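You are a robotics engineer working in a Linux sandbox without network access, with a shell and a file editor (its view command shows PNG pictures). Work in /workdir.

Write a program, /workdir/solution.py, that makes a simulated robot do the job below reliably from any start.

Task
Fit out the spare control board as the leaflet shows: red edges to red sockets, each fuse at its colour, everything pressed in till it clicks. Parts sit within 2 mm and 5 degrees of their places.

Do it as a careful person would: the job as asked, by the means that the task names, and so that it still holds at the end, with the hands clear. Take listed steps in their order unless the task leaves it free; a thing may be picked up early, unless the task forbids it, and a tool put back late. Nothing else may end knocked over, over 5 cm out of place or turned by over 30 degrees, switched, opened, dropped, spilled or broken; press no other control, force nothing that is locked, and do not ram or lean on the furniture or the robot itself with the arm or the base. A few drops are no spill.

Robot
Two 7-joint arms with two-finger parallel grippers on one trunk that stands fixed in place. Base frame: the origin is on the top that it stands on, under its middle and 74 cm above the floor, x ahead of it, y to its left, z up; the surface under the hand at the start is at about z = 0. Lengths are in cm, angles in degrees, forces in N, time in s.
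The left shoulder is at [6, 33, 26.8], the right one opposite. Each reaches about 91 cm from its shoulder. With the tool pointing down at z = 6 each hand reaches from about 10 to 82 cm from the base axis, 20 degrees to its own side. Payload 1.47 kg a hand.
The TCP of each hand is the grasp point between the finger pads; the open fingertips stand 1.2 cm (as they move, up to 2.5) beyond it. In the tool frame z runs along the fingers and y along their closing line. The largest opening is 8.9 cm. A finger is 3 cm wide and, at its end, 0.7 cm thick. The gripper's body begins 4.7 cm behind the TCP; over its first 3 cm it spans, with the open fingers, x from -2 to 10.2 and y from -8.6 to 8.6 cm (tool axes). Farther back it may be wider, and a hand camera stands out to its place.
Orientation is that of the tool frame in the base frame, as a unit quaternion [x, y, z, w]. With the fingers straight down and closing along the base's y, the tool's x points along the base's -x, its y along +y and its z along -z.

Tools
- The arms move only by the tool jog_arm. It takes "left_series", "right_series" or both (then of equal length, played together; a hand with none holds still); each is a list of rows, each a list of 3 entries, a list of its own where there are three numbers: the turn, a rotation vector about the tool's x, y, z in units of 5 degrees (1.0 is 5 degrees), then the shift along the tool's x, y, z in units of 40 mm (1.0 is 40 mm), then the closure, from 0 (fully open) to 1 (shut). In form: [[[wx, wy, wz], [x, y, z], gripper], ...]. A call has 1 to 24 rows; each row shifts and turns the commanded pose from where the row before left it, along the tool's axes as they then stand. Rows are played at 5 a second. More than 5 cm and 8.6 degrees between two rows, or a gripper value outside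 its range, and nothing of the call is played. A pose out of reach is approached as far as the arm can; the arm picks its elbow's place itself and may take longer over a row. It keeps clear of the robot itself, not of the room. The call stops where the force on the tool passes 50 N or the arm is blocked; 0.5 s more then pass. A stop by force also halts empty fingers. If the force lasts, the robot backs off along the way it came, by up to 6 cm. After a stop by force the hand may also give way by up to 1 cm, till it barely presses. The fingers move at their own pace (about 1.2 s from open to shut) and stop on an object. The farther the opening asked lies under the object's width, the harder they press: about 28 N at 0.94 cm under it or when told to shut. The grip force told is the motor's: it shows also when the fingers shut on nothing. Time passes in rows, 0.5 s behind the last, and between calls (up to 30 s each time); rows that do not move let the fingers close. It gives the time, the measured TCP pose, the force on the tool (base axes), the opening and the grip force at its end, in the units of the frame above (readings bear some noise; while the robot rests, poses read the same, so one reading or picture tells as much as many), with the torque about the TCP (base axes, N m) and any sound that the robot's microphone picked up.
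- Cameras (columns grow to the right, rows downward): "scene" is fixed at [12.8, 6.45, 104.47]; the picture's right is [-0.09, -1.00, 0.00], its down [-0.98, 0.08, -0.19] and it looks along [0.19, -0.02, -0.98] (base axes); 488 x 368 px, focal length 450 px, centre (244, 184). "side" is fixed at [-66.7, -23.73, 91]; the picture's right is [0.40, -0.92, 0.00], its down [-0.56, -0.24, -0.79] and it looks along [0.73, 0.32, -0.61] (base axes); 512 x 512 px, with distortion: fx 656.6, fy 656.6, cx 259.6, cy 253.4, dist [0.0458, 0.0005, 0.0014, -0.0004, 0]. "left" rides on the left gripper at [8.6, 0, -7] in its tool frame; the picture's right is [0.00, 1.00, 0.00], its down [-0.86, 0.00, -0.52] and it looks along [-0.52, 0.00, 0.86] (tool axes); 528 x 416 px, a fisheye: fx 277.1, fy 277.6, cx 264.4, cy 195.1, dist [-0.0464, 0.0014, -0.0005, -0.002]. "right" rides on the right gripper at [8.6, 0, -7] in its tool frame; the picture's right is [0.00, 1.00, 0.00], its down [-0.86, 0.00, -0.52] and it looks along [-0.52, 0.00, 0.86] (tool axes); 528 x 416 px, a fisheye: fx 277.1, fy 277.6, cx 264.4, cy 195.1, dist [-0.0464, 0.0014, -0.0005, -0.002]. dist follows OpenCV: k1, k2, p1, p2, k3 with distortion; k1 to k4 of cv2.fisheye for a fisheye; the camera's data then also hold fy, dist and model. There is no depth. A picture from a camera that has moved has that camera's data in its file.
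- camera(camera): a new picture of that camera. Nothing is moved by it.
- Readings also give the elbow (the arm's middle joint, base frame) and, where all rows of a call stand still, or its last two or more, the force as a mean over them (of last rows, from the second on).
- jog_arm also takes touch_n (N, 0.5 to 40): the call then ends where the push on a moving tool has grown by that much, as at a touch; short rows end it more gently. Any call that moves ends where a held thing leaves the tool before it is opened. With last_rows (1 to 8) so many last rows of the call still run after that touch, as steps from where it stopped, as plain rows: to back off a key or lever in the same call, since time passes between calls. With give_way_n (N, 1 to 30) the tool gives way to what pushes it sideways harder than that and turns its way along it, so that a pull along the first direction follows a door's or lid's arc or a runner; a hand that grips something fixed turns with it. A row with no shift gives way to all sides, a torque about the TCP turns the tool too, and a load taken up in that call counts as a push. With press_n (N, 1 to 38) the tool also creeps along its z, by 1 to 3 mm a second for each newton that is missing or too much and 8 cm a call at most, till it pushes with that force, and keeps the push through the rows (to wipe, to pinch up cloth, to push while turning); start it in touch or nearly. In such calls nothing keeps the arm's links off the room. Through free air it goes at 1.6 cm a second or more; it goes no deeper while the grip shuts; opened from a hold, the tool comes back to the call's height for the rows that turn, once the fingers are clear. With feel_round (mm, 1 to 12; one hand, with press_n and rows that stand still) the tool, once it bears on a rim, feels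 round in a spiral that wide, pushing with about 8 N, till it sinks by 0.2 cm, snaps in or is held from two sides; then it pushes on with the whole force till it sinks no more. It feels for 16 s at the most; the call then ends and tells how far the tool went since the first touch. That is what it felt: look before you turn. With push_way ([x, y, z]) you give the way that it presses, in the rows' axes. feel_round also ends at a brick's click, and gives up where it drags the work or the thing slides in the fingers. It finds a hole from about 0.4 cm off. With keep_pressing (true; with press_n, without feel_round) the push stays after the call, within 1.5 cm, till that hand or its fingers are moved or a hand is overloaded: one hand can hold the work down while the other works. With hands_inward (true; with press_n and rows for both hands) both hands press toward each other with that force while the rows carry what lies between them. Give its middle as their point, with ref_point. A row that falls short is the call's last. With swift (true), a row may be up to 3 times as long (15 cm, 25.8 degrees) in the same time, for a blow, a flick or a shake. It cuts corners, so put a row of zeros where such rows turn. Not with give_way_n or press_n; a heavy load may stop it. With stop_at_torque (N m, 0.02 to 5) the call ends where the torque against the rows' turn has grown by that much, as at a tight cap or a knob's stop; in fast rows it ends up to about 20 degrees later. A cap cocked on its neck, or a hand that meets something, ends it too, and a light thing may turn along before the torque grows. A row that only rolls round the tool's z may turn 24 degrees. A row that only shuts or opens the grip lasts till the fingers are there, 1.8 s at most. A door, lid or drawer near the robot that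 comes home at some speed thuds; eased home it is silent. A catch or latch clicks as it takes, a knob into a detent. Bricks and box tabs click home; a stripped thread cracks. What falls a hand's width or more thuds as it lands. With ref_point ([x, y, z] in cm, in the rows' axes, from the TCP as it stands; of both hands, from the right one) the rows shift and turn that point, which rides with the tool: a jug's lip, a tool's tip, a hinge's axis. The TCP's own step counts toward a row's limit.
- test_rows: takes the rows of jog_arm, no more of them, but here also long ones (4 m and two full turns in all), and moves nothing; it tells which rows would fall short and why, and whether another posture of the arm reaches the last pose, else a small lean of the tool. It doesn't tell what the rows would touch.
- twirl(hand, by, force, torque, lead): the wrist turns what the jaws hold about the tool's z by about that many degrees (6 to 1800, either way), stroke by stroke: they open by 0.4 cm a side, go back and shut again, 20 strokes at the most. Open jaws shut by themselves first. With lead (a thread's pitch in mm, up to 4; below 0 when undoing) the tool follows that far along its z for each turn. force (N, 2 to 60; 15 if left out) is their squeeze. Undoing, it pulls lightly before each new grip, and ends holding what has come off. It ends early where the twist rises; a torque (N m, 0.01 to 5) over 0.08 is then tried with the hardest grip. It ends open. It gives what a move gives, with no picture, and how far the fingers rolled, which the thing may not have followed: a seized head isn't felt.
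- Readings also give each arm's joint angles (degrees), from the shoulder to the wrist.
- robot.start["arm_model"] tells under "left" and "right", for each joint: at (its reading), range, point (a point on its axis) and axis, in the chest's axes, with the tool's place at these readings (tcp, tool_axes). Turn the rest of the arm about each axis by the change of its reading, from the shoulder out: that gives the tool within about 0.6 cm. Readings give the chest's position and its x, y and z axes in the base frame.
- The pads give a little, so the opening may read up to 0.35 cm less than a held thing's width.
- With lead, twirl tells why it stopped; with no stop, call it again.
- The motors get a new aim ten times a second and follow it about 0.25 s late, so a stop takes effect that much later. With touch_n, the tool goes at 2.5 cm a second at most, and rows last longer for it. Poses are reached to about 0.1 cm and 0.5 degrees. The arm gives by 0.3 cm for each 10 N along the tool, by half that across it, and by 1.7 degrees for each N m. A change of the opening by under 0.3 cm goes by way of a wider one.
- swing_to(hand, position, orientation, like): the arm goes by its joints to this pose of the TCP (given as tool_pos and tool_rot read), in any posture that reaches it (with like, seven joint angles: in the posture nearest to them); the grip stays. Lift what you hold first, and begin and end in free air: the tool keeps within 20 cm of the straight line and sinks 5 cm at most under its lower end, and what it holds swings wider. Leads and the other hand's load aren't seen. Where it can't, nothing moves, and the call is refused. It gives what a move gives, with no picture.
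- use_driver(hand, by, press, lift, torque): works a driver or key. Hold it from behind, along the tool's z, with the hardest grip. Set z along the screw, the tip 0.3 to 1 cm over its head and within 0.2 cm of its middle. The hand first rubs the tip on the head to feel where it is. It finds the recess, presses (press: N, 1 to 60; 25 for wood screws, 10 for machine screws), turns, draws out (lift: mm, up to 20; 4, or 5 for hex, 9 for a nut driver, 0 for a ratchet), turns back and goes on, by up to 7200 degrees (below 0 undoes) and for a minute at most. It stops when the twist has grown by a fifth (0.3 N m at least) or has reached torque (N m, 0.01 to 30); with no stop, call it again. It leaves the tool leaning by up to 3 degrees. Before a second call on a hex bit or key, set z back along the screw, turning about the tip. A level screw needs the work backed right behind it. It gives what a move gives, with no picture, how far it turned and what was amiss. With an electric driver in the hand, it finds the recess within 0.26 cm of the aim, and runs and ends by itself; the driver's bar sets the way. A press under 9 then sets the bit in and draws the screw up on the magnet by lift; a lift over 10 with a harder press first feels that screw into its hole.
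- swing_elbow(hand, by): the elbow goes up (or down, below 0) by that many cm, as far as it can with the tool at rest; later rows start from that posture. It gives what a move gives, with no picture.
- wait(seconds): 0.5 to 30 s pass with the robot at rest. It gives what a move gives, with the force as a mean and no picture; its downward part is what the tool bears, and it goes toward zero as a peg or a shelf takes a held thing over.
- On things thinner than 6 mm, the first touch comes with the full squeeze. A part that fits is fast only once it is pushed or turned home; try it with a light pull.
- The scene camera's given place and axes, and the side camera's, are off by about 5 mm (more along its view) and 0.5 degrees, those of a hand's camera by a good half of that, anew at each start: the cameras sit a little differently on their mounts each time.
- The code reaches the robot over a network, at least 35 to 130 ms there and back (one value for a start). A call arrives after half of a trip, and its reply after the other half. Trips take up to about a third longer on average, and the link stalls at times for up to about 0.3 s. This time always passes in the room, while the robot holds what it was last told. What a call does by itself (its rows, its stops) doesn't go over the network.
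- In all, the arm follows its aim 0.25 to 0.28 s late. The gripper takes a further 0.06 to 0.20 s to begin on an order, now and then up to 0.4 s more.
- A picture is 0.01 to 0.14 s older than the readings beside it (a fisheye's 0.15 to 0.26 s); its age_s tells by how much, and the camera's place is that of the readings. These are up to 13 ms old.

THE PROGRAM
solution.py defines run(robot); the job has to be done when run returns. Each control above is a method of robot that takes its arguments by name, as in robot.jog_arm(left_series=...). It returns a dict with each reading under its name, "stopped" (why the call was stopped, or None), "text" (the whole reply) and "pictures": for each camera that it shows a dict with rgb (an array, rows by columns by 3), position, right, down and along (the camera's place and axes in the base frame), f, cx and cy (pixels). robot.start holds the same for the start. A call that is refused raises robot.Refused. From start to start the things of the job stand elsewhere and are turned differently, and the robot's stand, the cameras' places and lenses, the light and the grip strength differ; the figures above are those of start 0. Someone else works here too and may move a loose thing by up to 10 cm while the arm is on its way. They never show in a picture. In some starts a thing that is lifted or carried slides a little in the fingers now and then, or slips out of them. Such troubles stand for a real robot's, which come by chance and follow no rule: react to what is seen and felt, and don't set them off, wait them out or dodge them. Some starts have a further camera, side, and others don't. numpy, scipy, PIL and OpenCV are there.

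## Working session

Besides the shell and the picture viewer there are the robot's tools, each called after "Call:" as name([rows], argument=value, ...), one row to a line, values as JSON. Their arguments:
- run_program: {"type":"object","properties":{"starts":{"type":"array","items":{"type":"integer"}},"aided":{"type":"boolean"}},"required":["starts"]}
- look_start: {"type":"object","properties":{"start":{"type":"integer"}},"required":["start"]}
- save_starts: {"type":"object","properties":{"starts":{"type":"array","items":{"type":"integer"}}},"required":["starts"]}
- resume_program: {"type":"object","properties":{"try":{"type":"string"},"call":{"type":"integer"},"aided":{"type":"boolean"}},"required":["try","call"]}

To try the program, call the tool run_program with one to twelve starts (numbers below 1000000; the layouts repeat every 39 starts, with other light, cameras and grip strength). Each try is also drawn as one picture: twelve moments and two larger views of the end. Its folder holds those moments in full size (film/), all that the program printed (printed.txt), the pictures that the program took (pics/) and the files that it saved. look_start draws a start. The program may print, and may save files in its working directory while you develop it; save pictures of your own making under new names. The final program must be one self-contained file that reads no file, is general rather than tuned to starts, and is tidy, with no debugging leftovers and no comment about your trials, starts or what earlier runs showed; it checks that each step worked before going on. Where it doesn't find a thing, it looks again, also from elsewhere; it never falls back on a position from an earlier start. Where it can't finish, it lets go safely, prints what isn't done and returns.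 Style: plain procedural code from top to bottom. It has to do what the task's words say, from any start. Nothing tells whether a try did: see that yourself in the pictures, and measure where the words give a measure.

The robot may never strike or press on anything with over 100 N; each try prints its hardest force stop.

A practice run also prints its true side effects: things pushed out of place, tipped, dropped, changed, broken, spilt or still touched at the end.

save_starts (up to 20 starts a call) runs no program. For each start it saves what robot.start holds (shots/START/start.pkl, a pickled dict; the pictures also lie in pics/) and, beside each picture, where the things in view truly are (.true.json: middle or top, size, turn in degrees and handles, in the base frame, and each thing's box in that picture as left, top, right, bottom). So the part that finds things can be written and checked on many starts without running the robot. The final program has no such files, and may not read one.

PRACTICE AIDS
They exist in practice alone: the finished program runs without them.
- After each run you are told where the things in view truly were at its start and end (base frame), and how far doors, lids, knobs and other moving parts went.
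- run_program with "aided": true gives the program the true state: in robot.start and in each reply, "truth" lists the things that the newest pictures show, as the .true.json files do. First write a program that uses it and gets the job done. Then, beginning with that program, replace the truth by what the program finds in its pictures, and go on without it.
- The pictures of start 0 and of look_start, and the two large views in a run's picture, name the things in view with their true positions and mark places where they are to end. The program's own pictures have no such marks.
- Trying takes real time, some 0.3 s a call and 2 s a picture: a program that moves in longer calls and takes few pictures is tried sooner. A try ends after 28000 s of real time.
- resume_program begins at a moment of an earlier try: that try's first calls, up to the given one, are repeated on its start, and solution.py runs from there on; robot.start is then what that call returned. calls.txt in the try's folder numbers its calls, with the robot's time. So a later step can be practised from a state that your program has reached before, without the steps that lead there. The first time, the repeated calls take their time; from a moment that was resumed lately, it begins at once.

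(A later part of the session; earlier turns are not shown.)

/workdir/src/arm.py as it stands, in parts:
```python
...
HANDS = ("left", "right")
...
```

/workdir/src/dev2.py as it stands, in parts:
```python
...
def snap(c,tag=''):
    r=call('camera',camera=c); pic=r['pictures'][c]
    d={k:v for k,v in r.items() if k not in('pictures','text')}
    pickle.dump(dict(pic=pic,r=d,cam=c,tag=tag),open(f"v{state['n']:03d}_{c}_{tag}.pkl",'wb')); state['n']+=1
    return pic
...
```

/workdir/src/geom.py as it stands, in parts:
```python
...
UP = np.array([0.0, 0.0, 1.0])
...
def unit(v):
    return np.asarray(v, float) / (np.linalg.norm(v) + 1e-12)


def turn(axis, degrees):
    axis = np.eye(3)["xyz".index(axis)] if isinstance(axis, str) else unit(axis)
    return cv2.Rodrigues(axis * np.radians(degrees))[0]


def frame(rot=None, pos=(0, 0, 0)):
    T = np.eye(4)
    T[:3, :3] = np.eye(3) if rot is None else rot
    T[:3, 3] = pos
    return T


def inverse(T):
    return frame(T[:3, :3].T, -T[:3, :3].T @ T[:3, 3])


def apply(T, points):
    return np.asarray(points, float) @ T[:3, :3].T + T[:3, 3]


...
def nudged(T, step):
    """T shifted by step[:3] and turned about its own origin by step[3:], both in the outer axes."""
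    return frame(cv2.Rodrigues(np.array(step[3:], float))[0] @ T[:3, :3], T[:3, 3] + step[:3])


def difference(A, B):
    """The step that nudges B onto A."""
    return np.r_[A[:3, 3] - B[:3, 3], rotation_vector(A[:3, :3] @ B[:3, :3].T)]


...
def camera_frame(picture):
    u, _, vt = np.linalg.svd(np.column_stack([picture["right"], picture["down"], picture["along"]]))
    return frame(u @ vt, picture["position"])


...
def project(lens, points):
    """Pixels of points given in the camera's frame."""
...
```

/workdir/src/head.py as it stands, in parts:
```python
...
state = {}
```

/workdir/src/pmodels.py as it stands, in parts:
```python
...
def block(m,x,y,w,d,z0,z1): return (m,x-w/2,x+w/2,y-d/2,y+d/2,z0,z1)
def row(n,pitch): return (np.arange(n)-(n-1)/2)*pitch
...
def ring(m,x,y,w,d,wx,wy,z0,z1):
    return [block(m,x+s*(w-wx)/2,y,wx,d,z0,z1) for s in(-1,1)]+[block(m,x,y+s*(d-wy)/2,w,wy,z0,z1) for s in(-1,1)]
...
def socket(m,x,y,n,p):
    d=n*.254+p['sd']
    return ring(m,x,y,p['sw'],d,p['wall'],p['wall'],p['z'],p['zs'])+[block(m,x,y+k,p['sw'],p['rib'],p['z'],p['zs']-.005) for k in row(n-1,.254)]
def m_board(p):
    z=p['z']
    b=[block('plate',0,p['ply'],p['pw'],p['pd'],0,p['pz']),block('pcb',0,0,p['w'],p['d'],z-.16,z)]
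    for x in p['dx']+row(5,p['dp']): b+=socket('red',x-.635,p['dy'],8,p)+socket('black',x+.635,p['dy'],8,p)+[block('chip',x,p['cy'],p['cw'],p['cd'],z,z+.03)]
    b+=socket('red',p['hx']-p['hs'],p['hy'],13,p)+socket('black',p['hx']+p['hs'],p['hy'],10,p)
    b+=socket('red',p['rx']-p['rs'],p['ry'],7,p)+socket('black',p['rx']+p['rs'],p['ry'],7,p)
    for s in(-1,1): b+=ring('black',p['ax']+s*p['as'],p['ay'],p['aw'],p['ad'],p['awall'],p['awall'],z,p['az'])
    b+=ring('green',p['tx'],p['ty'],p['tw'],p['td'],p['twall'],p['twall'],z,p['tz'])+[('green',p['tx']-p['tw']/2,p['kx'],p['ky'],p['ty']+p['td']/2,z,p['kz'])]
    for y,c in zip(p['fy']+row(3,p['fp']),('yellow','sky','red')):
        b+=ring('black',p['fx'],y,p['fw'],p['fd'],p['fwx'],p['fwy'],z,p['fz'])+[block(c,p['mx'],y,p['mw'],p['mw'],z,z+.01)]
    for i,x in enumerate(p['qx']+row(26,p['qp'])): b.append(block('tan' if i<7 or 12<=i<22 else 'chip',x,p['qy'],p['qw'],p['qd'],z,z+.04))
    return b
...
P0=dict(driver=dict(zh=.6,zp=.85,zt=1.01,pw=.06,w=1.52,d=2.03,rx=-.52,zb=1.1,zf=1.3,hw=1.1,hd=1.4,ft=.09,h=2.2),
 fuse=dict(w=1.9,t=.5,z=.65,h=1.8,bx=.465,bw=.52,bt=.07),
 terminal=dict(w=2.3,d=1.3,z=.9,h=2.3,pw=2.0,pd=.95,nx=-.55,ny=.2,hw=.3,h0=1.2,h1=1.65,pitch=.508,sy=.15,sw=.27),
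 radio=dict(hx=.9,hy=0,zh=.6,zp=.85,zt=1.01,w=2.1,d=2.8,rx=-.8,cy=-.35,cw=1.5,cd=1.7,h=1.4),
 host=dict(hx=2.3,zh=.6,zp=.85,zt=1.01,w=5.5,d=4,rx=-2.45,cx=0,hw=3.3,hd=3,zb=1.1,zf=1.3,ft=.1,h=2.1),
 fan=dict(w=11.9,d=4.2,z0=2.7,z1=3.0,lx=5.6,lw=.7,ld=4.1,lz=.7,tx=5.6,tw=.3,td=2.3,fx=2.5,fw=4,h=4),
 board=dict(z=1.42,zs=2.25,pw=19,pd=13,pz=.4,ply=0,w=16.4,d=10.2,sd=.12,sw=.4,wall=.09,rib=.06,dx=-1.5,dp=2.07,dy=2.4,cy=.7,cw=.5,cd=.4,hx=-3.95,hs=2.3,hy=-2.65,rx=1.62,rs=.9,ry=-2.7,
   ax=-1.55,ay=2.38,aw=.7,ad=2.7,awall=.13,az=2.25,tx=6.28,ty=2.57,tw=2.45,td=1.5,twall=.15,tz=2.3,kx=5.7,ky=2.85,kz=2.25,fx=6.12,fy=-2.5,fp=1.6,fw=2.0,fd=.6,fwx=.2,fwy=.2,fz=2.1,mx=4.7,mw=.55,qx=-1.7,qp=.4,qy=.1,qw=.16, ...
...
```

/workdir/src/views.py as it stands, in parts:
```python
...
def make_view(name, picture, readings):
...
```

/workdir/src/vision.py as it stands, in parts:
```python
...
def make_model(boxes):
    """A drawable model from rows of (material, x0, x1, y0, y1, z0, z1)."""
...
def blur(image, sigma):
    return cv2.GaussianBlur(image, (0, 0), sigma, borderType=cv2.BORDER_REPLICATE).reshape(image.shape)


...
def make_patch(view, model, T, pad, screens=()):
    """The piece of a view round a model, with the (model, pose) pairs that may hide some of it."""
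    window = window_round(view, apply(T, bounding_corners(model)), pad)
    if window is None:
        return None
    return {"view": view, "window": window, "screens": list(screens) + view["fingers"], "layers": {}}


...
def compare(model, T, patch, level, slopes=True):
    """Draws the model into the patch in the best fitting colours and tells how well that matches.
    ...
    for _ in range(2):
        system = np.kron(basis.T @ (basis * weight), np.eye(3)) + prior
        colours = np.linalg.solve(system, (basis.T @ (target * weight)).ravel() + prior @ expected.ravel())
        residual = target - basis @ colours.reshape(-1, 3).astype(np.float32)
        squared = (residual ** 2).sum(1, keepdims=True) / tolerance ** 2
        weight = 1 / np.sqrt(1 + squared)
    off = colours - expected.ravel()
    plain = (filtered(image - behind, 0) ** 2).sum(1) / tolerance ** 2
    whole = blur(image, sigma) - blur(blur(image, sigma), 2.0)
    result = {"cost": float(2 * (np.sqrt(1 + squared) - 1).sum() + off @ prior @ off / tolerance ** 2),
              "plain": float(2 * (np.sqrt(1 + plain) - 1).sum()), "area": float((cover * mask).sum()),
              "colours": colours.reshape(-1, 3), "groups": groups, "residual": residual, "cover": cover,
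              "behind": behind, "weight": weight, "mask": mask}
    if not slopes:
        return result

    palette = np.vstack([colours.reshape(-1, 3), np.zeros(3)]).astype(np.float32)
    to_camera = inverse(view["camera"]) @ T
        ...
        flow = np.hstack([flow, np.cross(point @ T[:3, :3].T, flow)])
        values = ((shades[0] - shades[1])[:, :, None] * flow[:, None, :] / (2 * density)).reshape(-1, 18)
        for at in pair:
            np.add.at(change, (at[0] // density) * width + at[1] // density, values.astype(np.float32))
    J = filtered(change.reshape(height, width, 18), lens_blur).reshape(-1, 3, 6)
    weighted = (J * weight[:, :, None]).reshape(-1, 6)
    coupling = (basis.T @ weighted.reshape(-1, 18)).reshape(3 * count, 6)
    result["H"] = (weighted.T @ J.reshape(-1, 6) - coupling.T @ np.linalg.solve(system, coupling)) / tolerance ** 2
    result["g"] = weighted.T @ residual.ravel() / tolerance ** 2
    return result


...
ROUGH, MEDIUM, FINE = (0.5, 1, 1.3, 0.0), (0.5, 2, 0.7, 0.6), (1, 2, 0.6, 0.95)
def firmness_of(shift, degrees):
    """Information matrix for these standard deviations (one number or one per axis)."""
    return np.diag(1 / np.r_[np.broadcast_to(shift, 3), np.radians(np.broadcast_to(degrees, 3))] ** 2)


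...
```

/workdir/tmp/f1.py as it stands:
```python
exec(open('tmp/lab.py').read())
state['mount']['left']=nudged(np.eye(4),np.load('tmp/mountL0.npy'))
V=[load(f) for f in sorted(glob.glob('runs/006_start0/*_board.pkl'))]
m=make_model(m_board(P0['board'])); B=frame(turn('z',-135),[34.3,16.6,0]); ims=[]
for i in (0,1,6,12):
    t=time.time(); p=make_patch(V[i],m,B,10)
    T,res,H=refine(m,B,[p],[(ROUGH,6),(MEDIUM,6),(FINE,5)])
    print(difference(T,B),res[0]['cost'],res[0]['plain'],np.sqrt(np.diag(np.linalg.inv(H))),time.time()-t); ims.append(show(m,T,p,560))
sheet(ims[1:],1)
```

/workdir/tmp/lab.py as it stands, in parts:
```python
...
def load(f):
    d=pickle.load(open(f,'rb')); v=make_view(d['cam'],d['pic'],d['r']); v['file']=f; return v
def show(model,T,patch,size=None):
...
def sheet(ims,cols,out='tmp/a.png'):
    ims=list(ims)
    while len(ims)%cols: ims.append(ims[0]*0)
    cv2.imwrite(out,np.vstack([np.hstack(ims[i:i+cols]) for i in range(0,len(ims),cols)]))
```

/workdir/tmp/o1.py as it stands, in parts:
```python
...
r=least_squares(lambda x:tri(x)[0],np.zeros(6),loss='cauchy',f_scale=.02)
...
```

```bash
cd /workdir && python - <<'E'
import re
s=open('tmp/lab.py').read()
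s=s.replace("""    d=pickle.load(open(f,'rb')); v=make_view(d['cam'],d['pic'],d['r']); v['file']=f; return v""",
"""    d=pickle.load(open(f,'rb')); c=d['cam']; r=d['r']
    if c in HANDS and c+'_tool_rot' not in r:
        T=camera_frame(d['pic'])@inverse(CAM); r[c+'_tool_rot']=Rotation.from_matrix(T[:3,:3]).as_quat(); r[c+'_tool_pos']=T[:3,3]; r[c+'_finger_gap']=8.9
    v=make_view(c,d['pic'],r); v['file']=f; v['d']=d; return v
_u,_,_vt=np.linalg.svd(np.array([[0,1,0],[-0.857,0,-0.5153],[-0.5153,0,0.857]]).T)
CAM=frame(_u@_vt,[8.63,0,-7.0])""")
open('tmp/lab.py','w').write(s)
s=open('src/dev2.py').read()
s=s.replace("d={k:v for k,v in r.items() if k not in('pictures','text')}","d={k:v for k,v in state['readings'].items() if k not in('pictures','text','arm_model')}")
open('src/dev2.py','w').write(s)
E
cat src/e4.py; cat tmp/o1.py | head -50; python tmp/f1.py
```

```text
def run(robot):
    dev_init(robot,(34.3,16.6,-135))
    park={'right':frame(POINT_DOWN,[22,-28,30]),'left':frame(POINT_DOWN,[30,50,30])}
    travel('right',park['right'])
    th=state['things']
    def at(x,y): return min(th,key=lambda t:np.hypot(t['centre'][0]-x,t['centre'][1]-y))
    def tour(h,t,tag,views):
        n=0
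        for az,tilt,loc in views:
            for k in range(3):
                T=view_pose(np.array(t['centre'])+UP*k*0.8,t['yaw']+az,tilt,loc)
                if travel(h,T): snap(h,tag); n+=1; break
        print(tag,n,len(views))
    near=[(0,45,(6.4,0,.7)),(45,20,(6.8,0,.5)),(90,45,(6.4,0,.7)),(135,0,(7,0,3.2)),(180,45,(6.4,0,.7)),(225,20,(6.8,0,.5)),(270,45,(6.4,0,.7)),(315,55,(6.5,0,3))]
    far=[(a,t,(l[0]-1,0,l[2]+3)) for a,t,l in near]
    b=dict(centre=[34.3,16.6,1.5],yaw=-135)
    tour('left',b,'board',[(a,t,(5,0,6)) for a,t in ((0,0),(45,25),(90,0),(135,25),(180,0),(225,25),(270,0),(315,25))])
    for X,Y in((-5,2.5),(0,2.5),(5,2.5),(5,-2.5),(0,-2.5),(-5,-2.5)):
        tour('left',dict(centre=apply(state['board'],[X,Y,1.6]),yaw=-135),'board',[(180,20,(6.8,0,.8)),(-60,10,(6.8,0,2))])
    tour('left',at(39.4,32.9),'driver',near)
    tour('left',at(56,22),'extruder',near[::2])
    tour('left',at(30.7,37),'fan',far)
    tour('left',at(51,30),'dholder',[(a,10,(4,0,8)) for a in(0,90,180,270)])
    tour('left',at(37.6,-.4),'host',near)
    tour('left',at(29.8,-5.8),'terminal',near)
    travel('left',park['left'])
    tour('right',at(20,26),'radio',near)
    tour('right',at(20,.9),'mholder',[(a,10,(4,0,8)) for a in(0,90,180,270)])
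    tour('right',at(24,-18),'fuse',near)
    tour('right',at(22,-5),'fusey',near[1::2])
import sys,glob,pickle,numpy as np,cv2
from scipy.spatial.transform import Rotation
exec(open('/workdir/src/geom.py').read())
from scipy.optimize import least_squares
fs=sorted(glob.glob('runs/006_start0/*_board.pkl'))
V=[pickle.load(open(f,'rb')) for f in fs]
B=frame(turn('z',-135),[34.3,16.6,0])
def ortho(v,z,M=np.eye(4),res=.02,lim=(10.5,7)):
    p=v['pic'];X,Y=np.meshgrid(np.arange(-lim[0],lim[0],res),np.arange(lim[1],-lim[1],-res))
    u=project(lens_of(p),apply(inverse(camera_frame(p)@M)@B,np.dstack([X,Y,0*X+z]))).astype(np.float32)
    return cv2.remap(p['rgb'][:,:,::-1],u[...,0],u[...,1],cv2.INTER_CUBIC)
# feature based estimate of the mount error and the board's height
sift=cv2.SIFT_create(); res=.03; K=[]
for v in V:
    im=ortho(v,1.2,res=res); k,d=sift.detectAndCompute(im,None)
    P=np.array([[-10.5+q.pt[0]*res,7-q.pt[1]*res,1.2] for q in k])
    K.append((P,d,project(lens_of(v['pic']),apply(inverse(camera_frame(v['pic']))@B,P))))
M=[]
for i in range(len(V)):
    for j in range(i):
        for m,n in cv2.BFMatcher().knnMatch(K[i][1],K[j][1],k=2):
            if m.distance<.7*n.distance and np.linalg.norm(K[i][0][m.queryIdx]-K[j][0][m.trainIdx])<1.0:
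                M.append((i,j,rays(lens_of(V[i]['pic']),K[i][2][m.queryIdx]),rays(lens_of(V[j]['pic']),K[j][2][m.trainIdx])))
I=np.array([m[0] for m in M]);J=np.array([m[1] for m in M]);A=np.array([m[2] for m in M]);Bv=np.array([m[3] for m in M])
C=np.array([camera_frame(v['pic']) for v in V])
def tri(x):
    Cc=C@nudged(np.eye(4),x); a=np.einsum('nij,nj->ni',Cc[I,:3,:3],A); b=np.einsum('nij,nj->ni',Cc[J,:3,:3],Bv)
    o=Cc[J,:3,3]-Cc[I,:3,3]; n=np.cross(a,b); nn=np.linalg.norm(n,axis=1)
    t=(np.cross(o,b)*n).sum(1)/nn**2
    return (o*n).sum(1)/nn,Cc[I,:3,3]+a*t[:,None],nn
r=least_squares(lambda x:tri(x)[0],np.zeros(6),loss='cauchy',f_scale=.02)
e,P,nn=tri(r.x); print(len(M),r.x[:3],np.degrees(r.x[3:]),np.median(abs(e)),np.median(abs(tri(np.zeros(6))[0])))
h,b=np.histogram(P[(abs(e)<.03)&(nn>.3),2],np.arange(0,2.6,.05)); print([(round(x,2),int(y)) for x,y in zip(b,h) if y>15])
np.save('tmp/mountL0.npy',r.x)
Mx=nudged(np.eye(4),r.x)
def best(z):
    X,Y=np.meshgrid(np.arange(-10.5,10.5,.0125),np.arange(7,-7,-.0125)); out=np.zeros(X.shape+(3,),np.uint8); bs=np.full(X.shape,1e9)
    for v in V:
        c=apply(inverse(B),(camera_frame(v['pic'])@Mx)[:3,3]); im=ortho(v,z,Mx,.0125)
        s=np.hypot(X-c[0],Y-c[1])+c[2]*.5+100*(im.sum(2)==0); m=s<bs; out[m]=im[m]; bs[m]=s[m]
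    for x in range(-10,11):
        for y in range(-6,7): cv2.circle(out,(int((x+10.5)*80),int((7-y)*80)),2,(255,255,0) if x and y else (255,0,255),-1)
    return (255*(out/255.)**.7).astype(np.uint8)
cv2.imwrite('tmp/a.png',best(float(sys.argv[1])))
[0.004 0.012 0.116 0.024 0.002 0.004] 15795.928885428471 16013.8662109375 [0.001 0.001 0.003 0.    0.001 0.   ] 0.8078575134277344
[ 0.001 -0.06   0.088  0.007  0.016 -0.001] 14817.062683764143 18182.75 [0.001 0.003 0.003 0.    0.    0.   ] 0.5319087505340576
[ 0.026  0.058 -0.005  0.008 -0.012  0.003] 18034.9034137224 15235.5244140625 [0.002 0.001 0.003 0.001 0.001 0.   ] 0.9199919700622559
[0.012 0.078 0.048 0.01  0.005 0.003] 7659.552447962376 8464.1220703125 [0.003 0.002 0.006 0.001 0.001 0.   ] 0.5669593811035156
```

View /workdir/tmp/a.png

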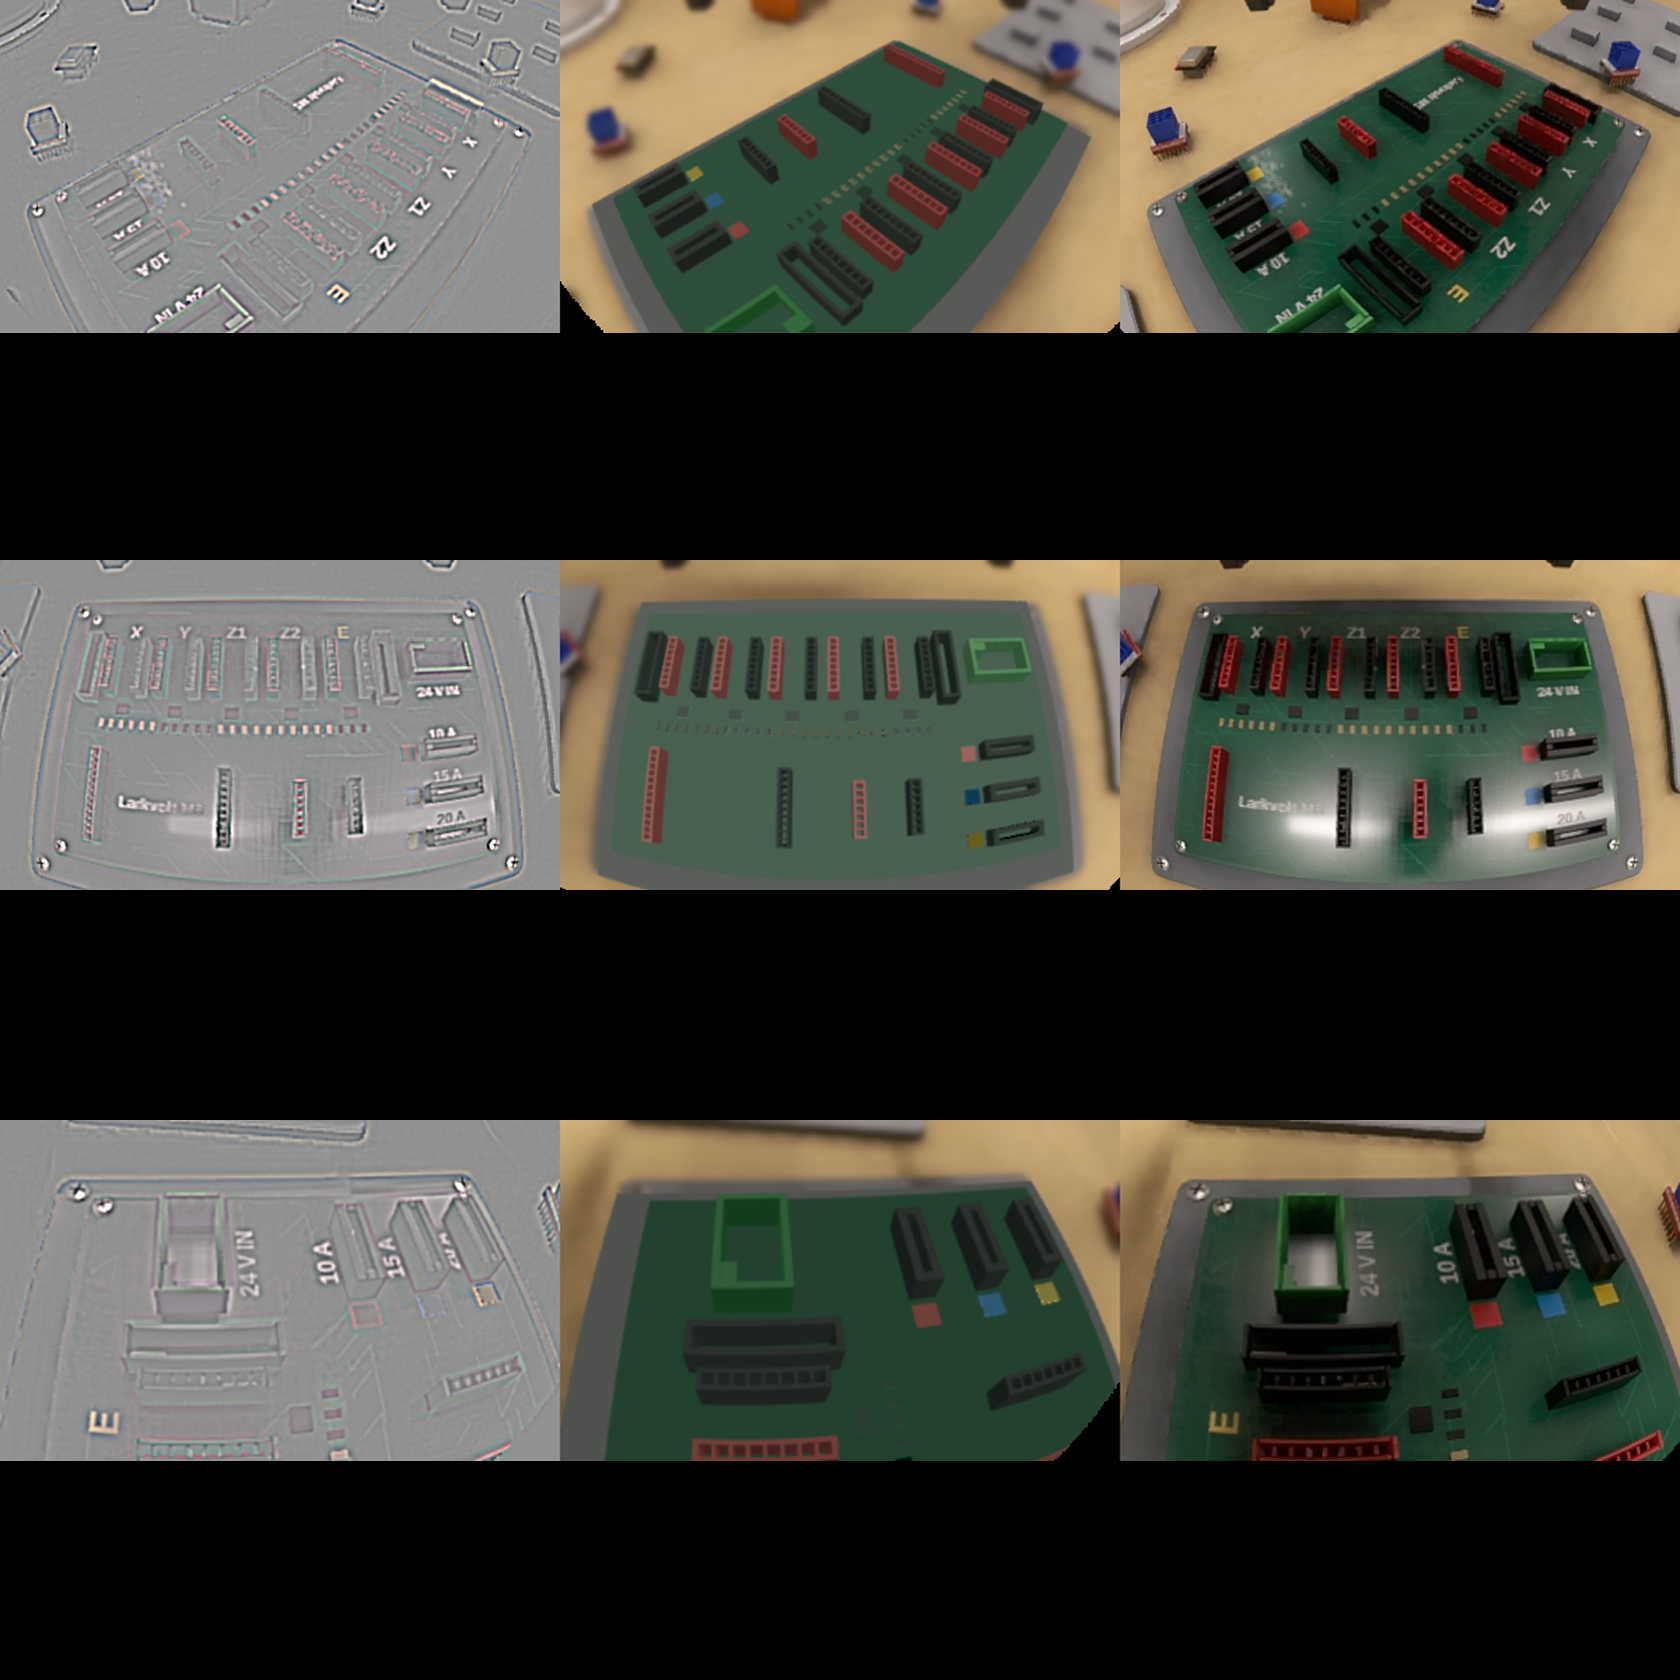

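```bash
cd /workdir && cat > tmp/z.py <<'E'
exec(open('tmp/lab.py').read())
state['mount']['left']=nudged(np.eye(4),np.load('tmp/mountL0.npy'))
def zoom(v,P,half,size=400,gamma=.6,up=UP):
    c=v['camera'][:3,3]; z=unit(P-c); x=unit(np.cross(z,up)); y=np.cross(z,x); d=np.linalg.norm(P-c)
    a=np.linspace(-half,half,size); X,Y=np.meshgrid(a,a)
    u=project(v['lens'],apply(inverse(v['camera']),P+X[...,None]*x+Y[...,None]*y)).astype(np.float32)
    im=cv2.remap(v['rgb'],u[...,0],u[...,1],cv2.INTER_LANCZOS4)
    return (np.clip(im,0,1)**gamma*255).astype(np.uint8)[...,::-1]
if __name__=='__main__' and len(sys.argv)>1:
    V=[load(f) for f in sorted(glob.glob('runs/006_start0/*_board.pkl'))]
    B=frame(turn('z',-135),[34.3,16.6,0]); ims=[]
    for P in ([3.2,2.4,2.2],[6.28,2.57,2],[6.12,-2.5,2],[1.6,-2.7,2]):
        P=apply(B,P)
        vs=[v for v in V if (lambda u:20<u[0]<508 and 20<u[1]<330)(project(v['lens'],apply(inverse(v['camera']),P)))]
        vs.sort(key=lambda v:np.linalg.norm(v['camera'][:3,3]-P))
        ims+=[zoom(v,P,1.8) for v in vs[:4]]
    sheet(ims,4)
E
python tmp/z.py 1
```

```text
(no output)
```

View /workdir/tmp/a.png

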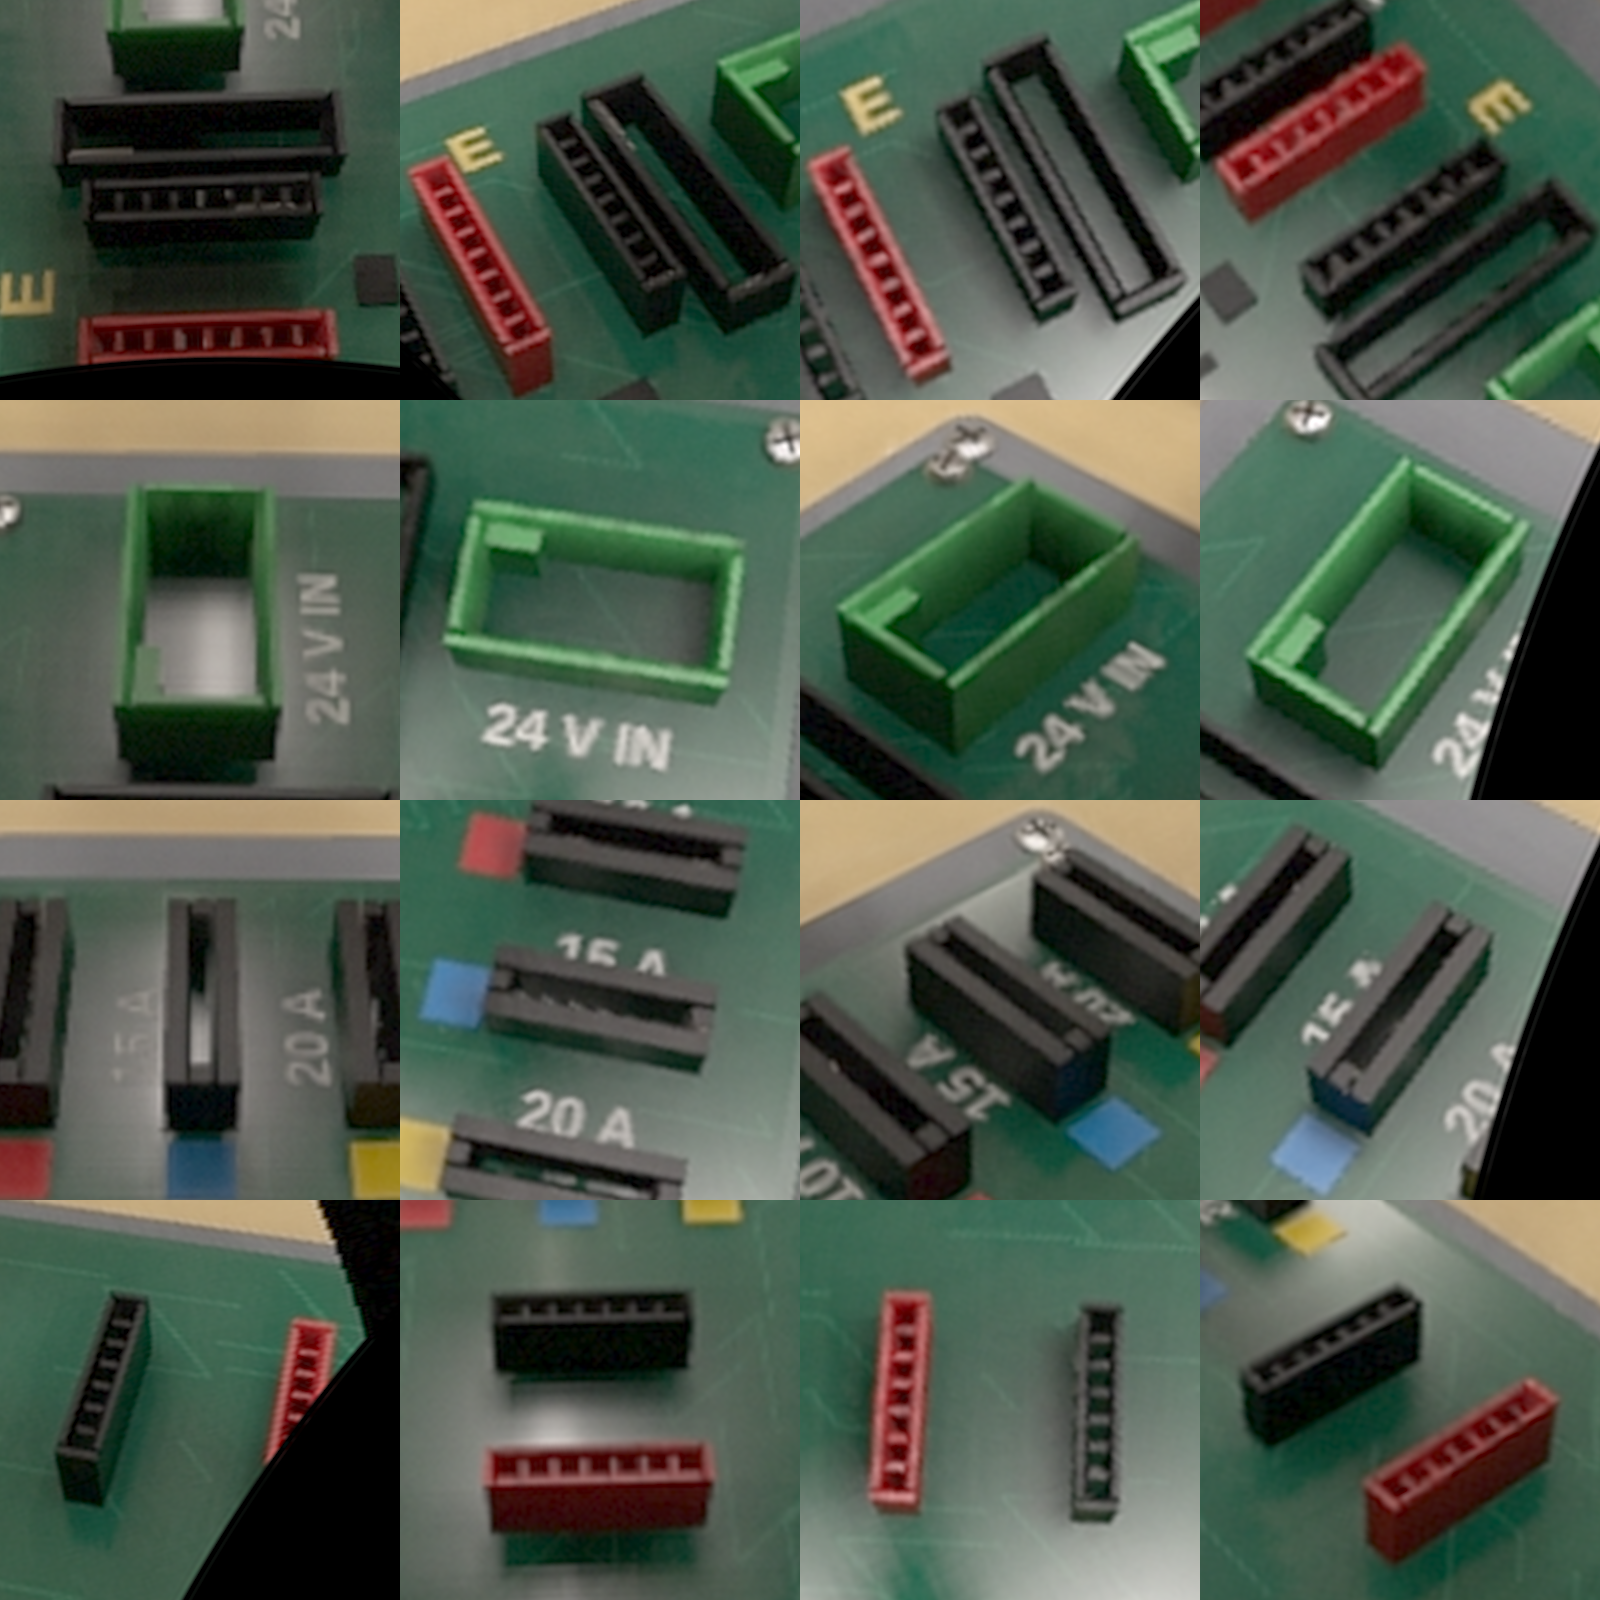

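```bash
cd /workdir && python - <<'E'
s=open('src/vision.py').read()
s=s.replace("""    whole = blur(image, sigma) - blur(blur(image, sigma), 2.0)
""","")
s=s.replace("""    result["g"] =""","""    result["J"] = J
    result["g"] =""")
open('src/vision.py','w').write(s)
s=open('src/pmodels.py').read()
s=s.replace("""[block(m,x,y+k,p['sw'],p['rib'],p['z'],p['zs']-.005) for k in row(n-1,.254)]""","""[block(m,x,y+k,p['sw']-.01,p['rib'],p['z'],p['zs']-p['ribz']) for k in row(n-1,.254)]+[block(m+'hole',x,y,p['sw']-.02,d-.02,p['z'],p['zs']-p['ribz']-.02)]""")
s=s.replace('''"chip":''','''"redhole":(.25,.03,.03),"blackhole":(.03,.03,.03),"chip":''')
s=s.replace("""b+=ring('black',p['fx'],y,p['fw'],p['fd'],p['fwx'],p['fwy'],z,p['fz'])+""","""b+=ring('black',p['fx'],y,p['fw'],p['fd'],p['fwx'],p['fwy'],z,p['fz'])+[block('blackhole',p['fx'],y,p['fw']-.02,p['fd']-.02,z,p['fz']-.05)]+""")
s=s.replace("""    for i,x in enumerate(p['qx']+row(26,p['qp'])): b.append(block('tan' if i<7 or 12<=i<22 else 'chip',x,p['qy'],p['qw'],p['qd'],z,z+.04))""",
"""    for i,x in enumerate(p['qx']+row(26,p['qp'])): b.append(block('tan' if i<6 or 12<=i<22 else 'chip',x,p['qy'],p['qw'],p['qd'],z,z+.04))""")
s=s.replace("rib=.06,","rib=.06,ribz=.08,")
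open('src/pmodels.py','w').write(s)
E
cat > tmp/fit.py <<'E'
exec(open('tmp/z.py').read().split("if __name__")[0])
PF='tmp/params.json'
def params(k):
    P=json.load(open(PF)) if os.path.exists(PF) else {}
    return {**P0[k],**{a:b for a,b in P.get(k,{}).items() if a in P0[k]}}
def store(k,p):
    P=json.load(open(PF)) if os.path.exists(PF) else {}
    P[k]={a:round(float(b),4) for a,b in p.items()}; json.dump(P,open(PF,'w'))
def adjoint(view,T):
    """nudge of the object (outer axes, about its origin) equivalent to a step of the mount (camera axes, about camera)"""
    R=view['camera'][:3,:3]; r=T[:3,3]-view['camera'][:3,3]; A=np.zeros((6,6))
    A[:3,:3]=-R; A[3:,3:]=-R; A[:3,3:]=np.cross(np.eye(3),r)@R
    return A
def joint(fn,p,keys,V,T,E=None,iters=3,level=FINE,sig=(.03,.2),mount=None,Tprior=None,psig=.1,h=.012,pad=10,gain=.05,screens=()):
    """V views, T common pose, E per-view nudges"""
    n=len(V); k=len(keys); E=np.zeros((n,6)) if E is None else E; p=dict(p); p0=dict(p); Fe=firmness_of(*sig)
    for it in range(iters):
        m=make_model(fn(p)); alt=[[make_model(fn({**p,a:p[a]+s*h})) for s in(1,-1)] for a in keys]
        N=k+12+6*n; H=np.zeros((N,N)); g=np.zeros(N); cost=0; plain=0
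        for i,v in enumerate(V):
            Ti=nudged(T,E[i]); pa=make_patch(v,m,Ti,pad,screens); r=compare(m,Ti,pa,level) if pa else None
            sl=slice(k+12+6*i,k+18+6*i); H[sl,sl]+=Fe; g[sl]-=Fe@E[i]
            if r is None: continue
            cost+=r['cost']; plain+=r['plain']
            Jp=[(compare(b,Ti,pa,level,False)['residual']-compare(a,Ti,pa,level,False)['residual']).ravel()/(2*h) for a,b in alt]
            J=np.column_stack(Jp+[r['J'].reshape(-1,6)]); w=np.repeat(r['weight'][:,0],3)/(0.22*(1-.65*level[3]))**2*gain
            A=np.zeros((k+6,N)); A[:k,:k]=np.eye(k); A[k:,k:k+6]=np.eye(6); A[k:,k+6:k+12]=adjoint(v,Ti); A[k:,sl]=np.eye(6)
            H+=A.T@(J.T@(J*w[:,None])).astype(float)@A; g+=A.T@(J.T@(w*r['residual'].ravel()))
        H[:k,:k]+=np.eye(k)/psig**2
        if Tprior: H[k:k+6,k:k+6]+=Tprior[1]; g[k:k+6]+=Tprior[1]@difference(Tprior[0],T)
        H[k:k+6,k:k+6]+=firmness_of(1,20)
        H[k+6:k+12,k+6:k+12]+=firmness_of(.3,1) if mount else np.eye(6)*1e12
        d=np.linalg.solve(H,g)*1.3
        for a,x in zip(keys,d): p[a]+=x
        T=nudged(T,d[k:k+6]); E=E+d[k+12:].reshape(n,6)/1.3
        if mount:
            state['mount'][mount]=state['mount'].get(mount,np.eye(4))@nudged(np.eye(4),d[k+6:k+12])
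            for v in V: v['camera']=v['nominal']@state['mount'][v['name']]
        print(it,'cost %.0f plain %.0f'%(cost,plain),'maxd %.3f'%(abs(d[:k]).max() if k else 0),flush=True)
    sd=np.sqrt(np.diag(np.linalg.inv(H)))
    if k: print(' '.join('%s=%.3f(%+.2f,%.3f)'%(a,p[a],p[a]-p0[a],s) for a,s in zip(keys,sd)))
    return p,T,E
def deg(d): return np.c_[np.atleast_2d(d)[:,:3],np.degrees(np.atleast_2d(d)[:,3:])]
E
cat > tmp/f2.py <<'E'
exec(open('tmp/fit.py').read())
V=[load(f) for f in sorted(glob.glob('runs/006_start0/*_board.pkl'))]
B=frame(turn('z',-135),[34.3,16.6,0]); p=params('board')
pr=(B,firmness_of([5,5,.001],[.01,.01,5]))
p,T,E=joint(m_board,p,[],V,B,None,4,MEDIUM,mount='left',Tprior=pr,sig=(.05,.3))
keys=[k for k in p if k not in('w','d','ply','pz','rib','ribz','qw','qd','cw','cd','kz')]
t=time.time()
p,T,E=joint(m_board,p,keys,V,T,E,3,MEDIUM,mount='left',Tprior=pr,h=.025,sig=(.05,.3))
print(time.time()-t); print(deg(difference(T,B)),deg(difference(state['mount']['left'],np.eye(4)))); print(deg(E))
store('board',p); pickle.dump((T,E,state['mount']),open('tmp/board.pkl','wb'))
E
python tmp/f2.py
```

```text
0 cost 110651 plain 151039 maxd 0.000
1 cost 106424 plain 152218 maxd 0.000
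2 cost 105250 plain 152669 maxd 0.000
3 cost 104887 plain 152989 maxd 0.000
0 cost 104762 plain 153106 maxd 0.099
1 cost 101131 plain 152921 maxd 0.090
2 cost 99840 plain 152374 maxd 0.104
z=1.396(-0.02,0.008) zs=2.225(-0.03,0.010) pw=18.726(-0.27,0.031) pd=13.006(+0.01,0.014) sd=0.116(-0.00,0.014) sw=0.432(+0.03,0.007) wall=0.101(+0.01,0.010) dx=-1.512(-0.01,0.007) dp=2.079(+0.01,0.004) dy=2.451(+0.05,0.010) cy=0.806(+0.11,0.024) hx=-3.903(+0.05,0.011) hs=2.273(-0.03,0.010) hy=-2.599(+0.05,0.019) rx=1.641(+0.02,0.013) rs=0.872(-0.03,0.011) ry=-2.600(+0.10,0.019) ax=-1.514(+0.04,0.013) ay=2.449(+0.07,0.022) aw=0.717(+0.02,0.023) ad=2.756(+0.06,0.036) awall=0.184(+0.05,0.018) az=2.044(-0.21,0.025) tx=6.201(-0.08,0.018) ty=2.629(+0.06,0.015) tw=2.468(+0.02,0.026) td=1.403(-0.10,0.024) twall=0.167(+0.02,0.019) tz=2.309(+0.01,0.020) kx=5.652(-0.05,0.057) ky=2.925(+0.08,0.043) fx=6.105(-0.01,0.021) fy=-2.407(+0.09,0.012) fp=1.584(-0.02,0.011) fw=2.061(+0.06,0.033) fd=0.628(+0.03,0.022) fwx=0.203(+0.00,0.056) fwy=0.206(+0.01,0.028) fz=2.199(+0.10,0.022) mx=4.696(-0.00,0.018) mw=0.601(+0.05,0.021) qx=-1.675(+0.02,0.012) qp=0.412(+0.01,0.007) qy=0.209(+0.11,0.015) as=5.594(-0.03,0.013)
151.08145594596863
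[[-0.007  0.072  0.     0.002  0.002 -0.256]] [[ 0.047 -0.023  0.08  -0.347 -0.116  0.501]]
[[-0.004 -0.021  0.039  0.169 -0.01   0.089]
 [ 0.002 -0.026  0.016  0.073  0.12  -0.183]
 [-0.009  0.002  0.044  0.095  0.026 -0.089]
 [ 0.046 -0.028  0.039 -0.141  0.25   0.067]
 [-0.069  0.062 -0.003  0.085  0.099 -0.06 ]
 [-0.009 -0.012  0.029  0.053  0.235 -0.094]
 [-0.001  0.017 -0.009  0.09  -0.102 -0.035]
 [ 0.016  0.018  0.     0.24   0.102  0.019]
 [ 0.002  0.052  0.027  0.029  0.183 -0.036]
 [ 0.014 -0.013 -0.035  0.061  0.031 -0.004]
 [ 0.032 -0.051  0.013 -0.073  0.221  0.075]
 [ 0.047 -0.002 -0.006  0.151 -0.     0.102]
 [ 0.006 -0.021  0.001  0.099 -0.039  0.14 ]
 [-0.027 -0.049 -0.064  0.09   0.076 -0.003]
 [-0.038 -0.029  0.023  0.12   0.017 -0.042]
 [-0.056  0.006 -0.096  0.201  0.128  0.117]
 [-0.016 -0.04   0.051  0.016  0.174 -0.025]
 [-0.017  0.06  -0.042  0.188 -0.082  0.003]
 [ 0.019  0.059 -0.027  0.115  0.063  0.028]
 [ 0.061  0.018  0.001  0.176  0.006 -0.07 ]]
```

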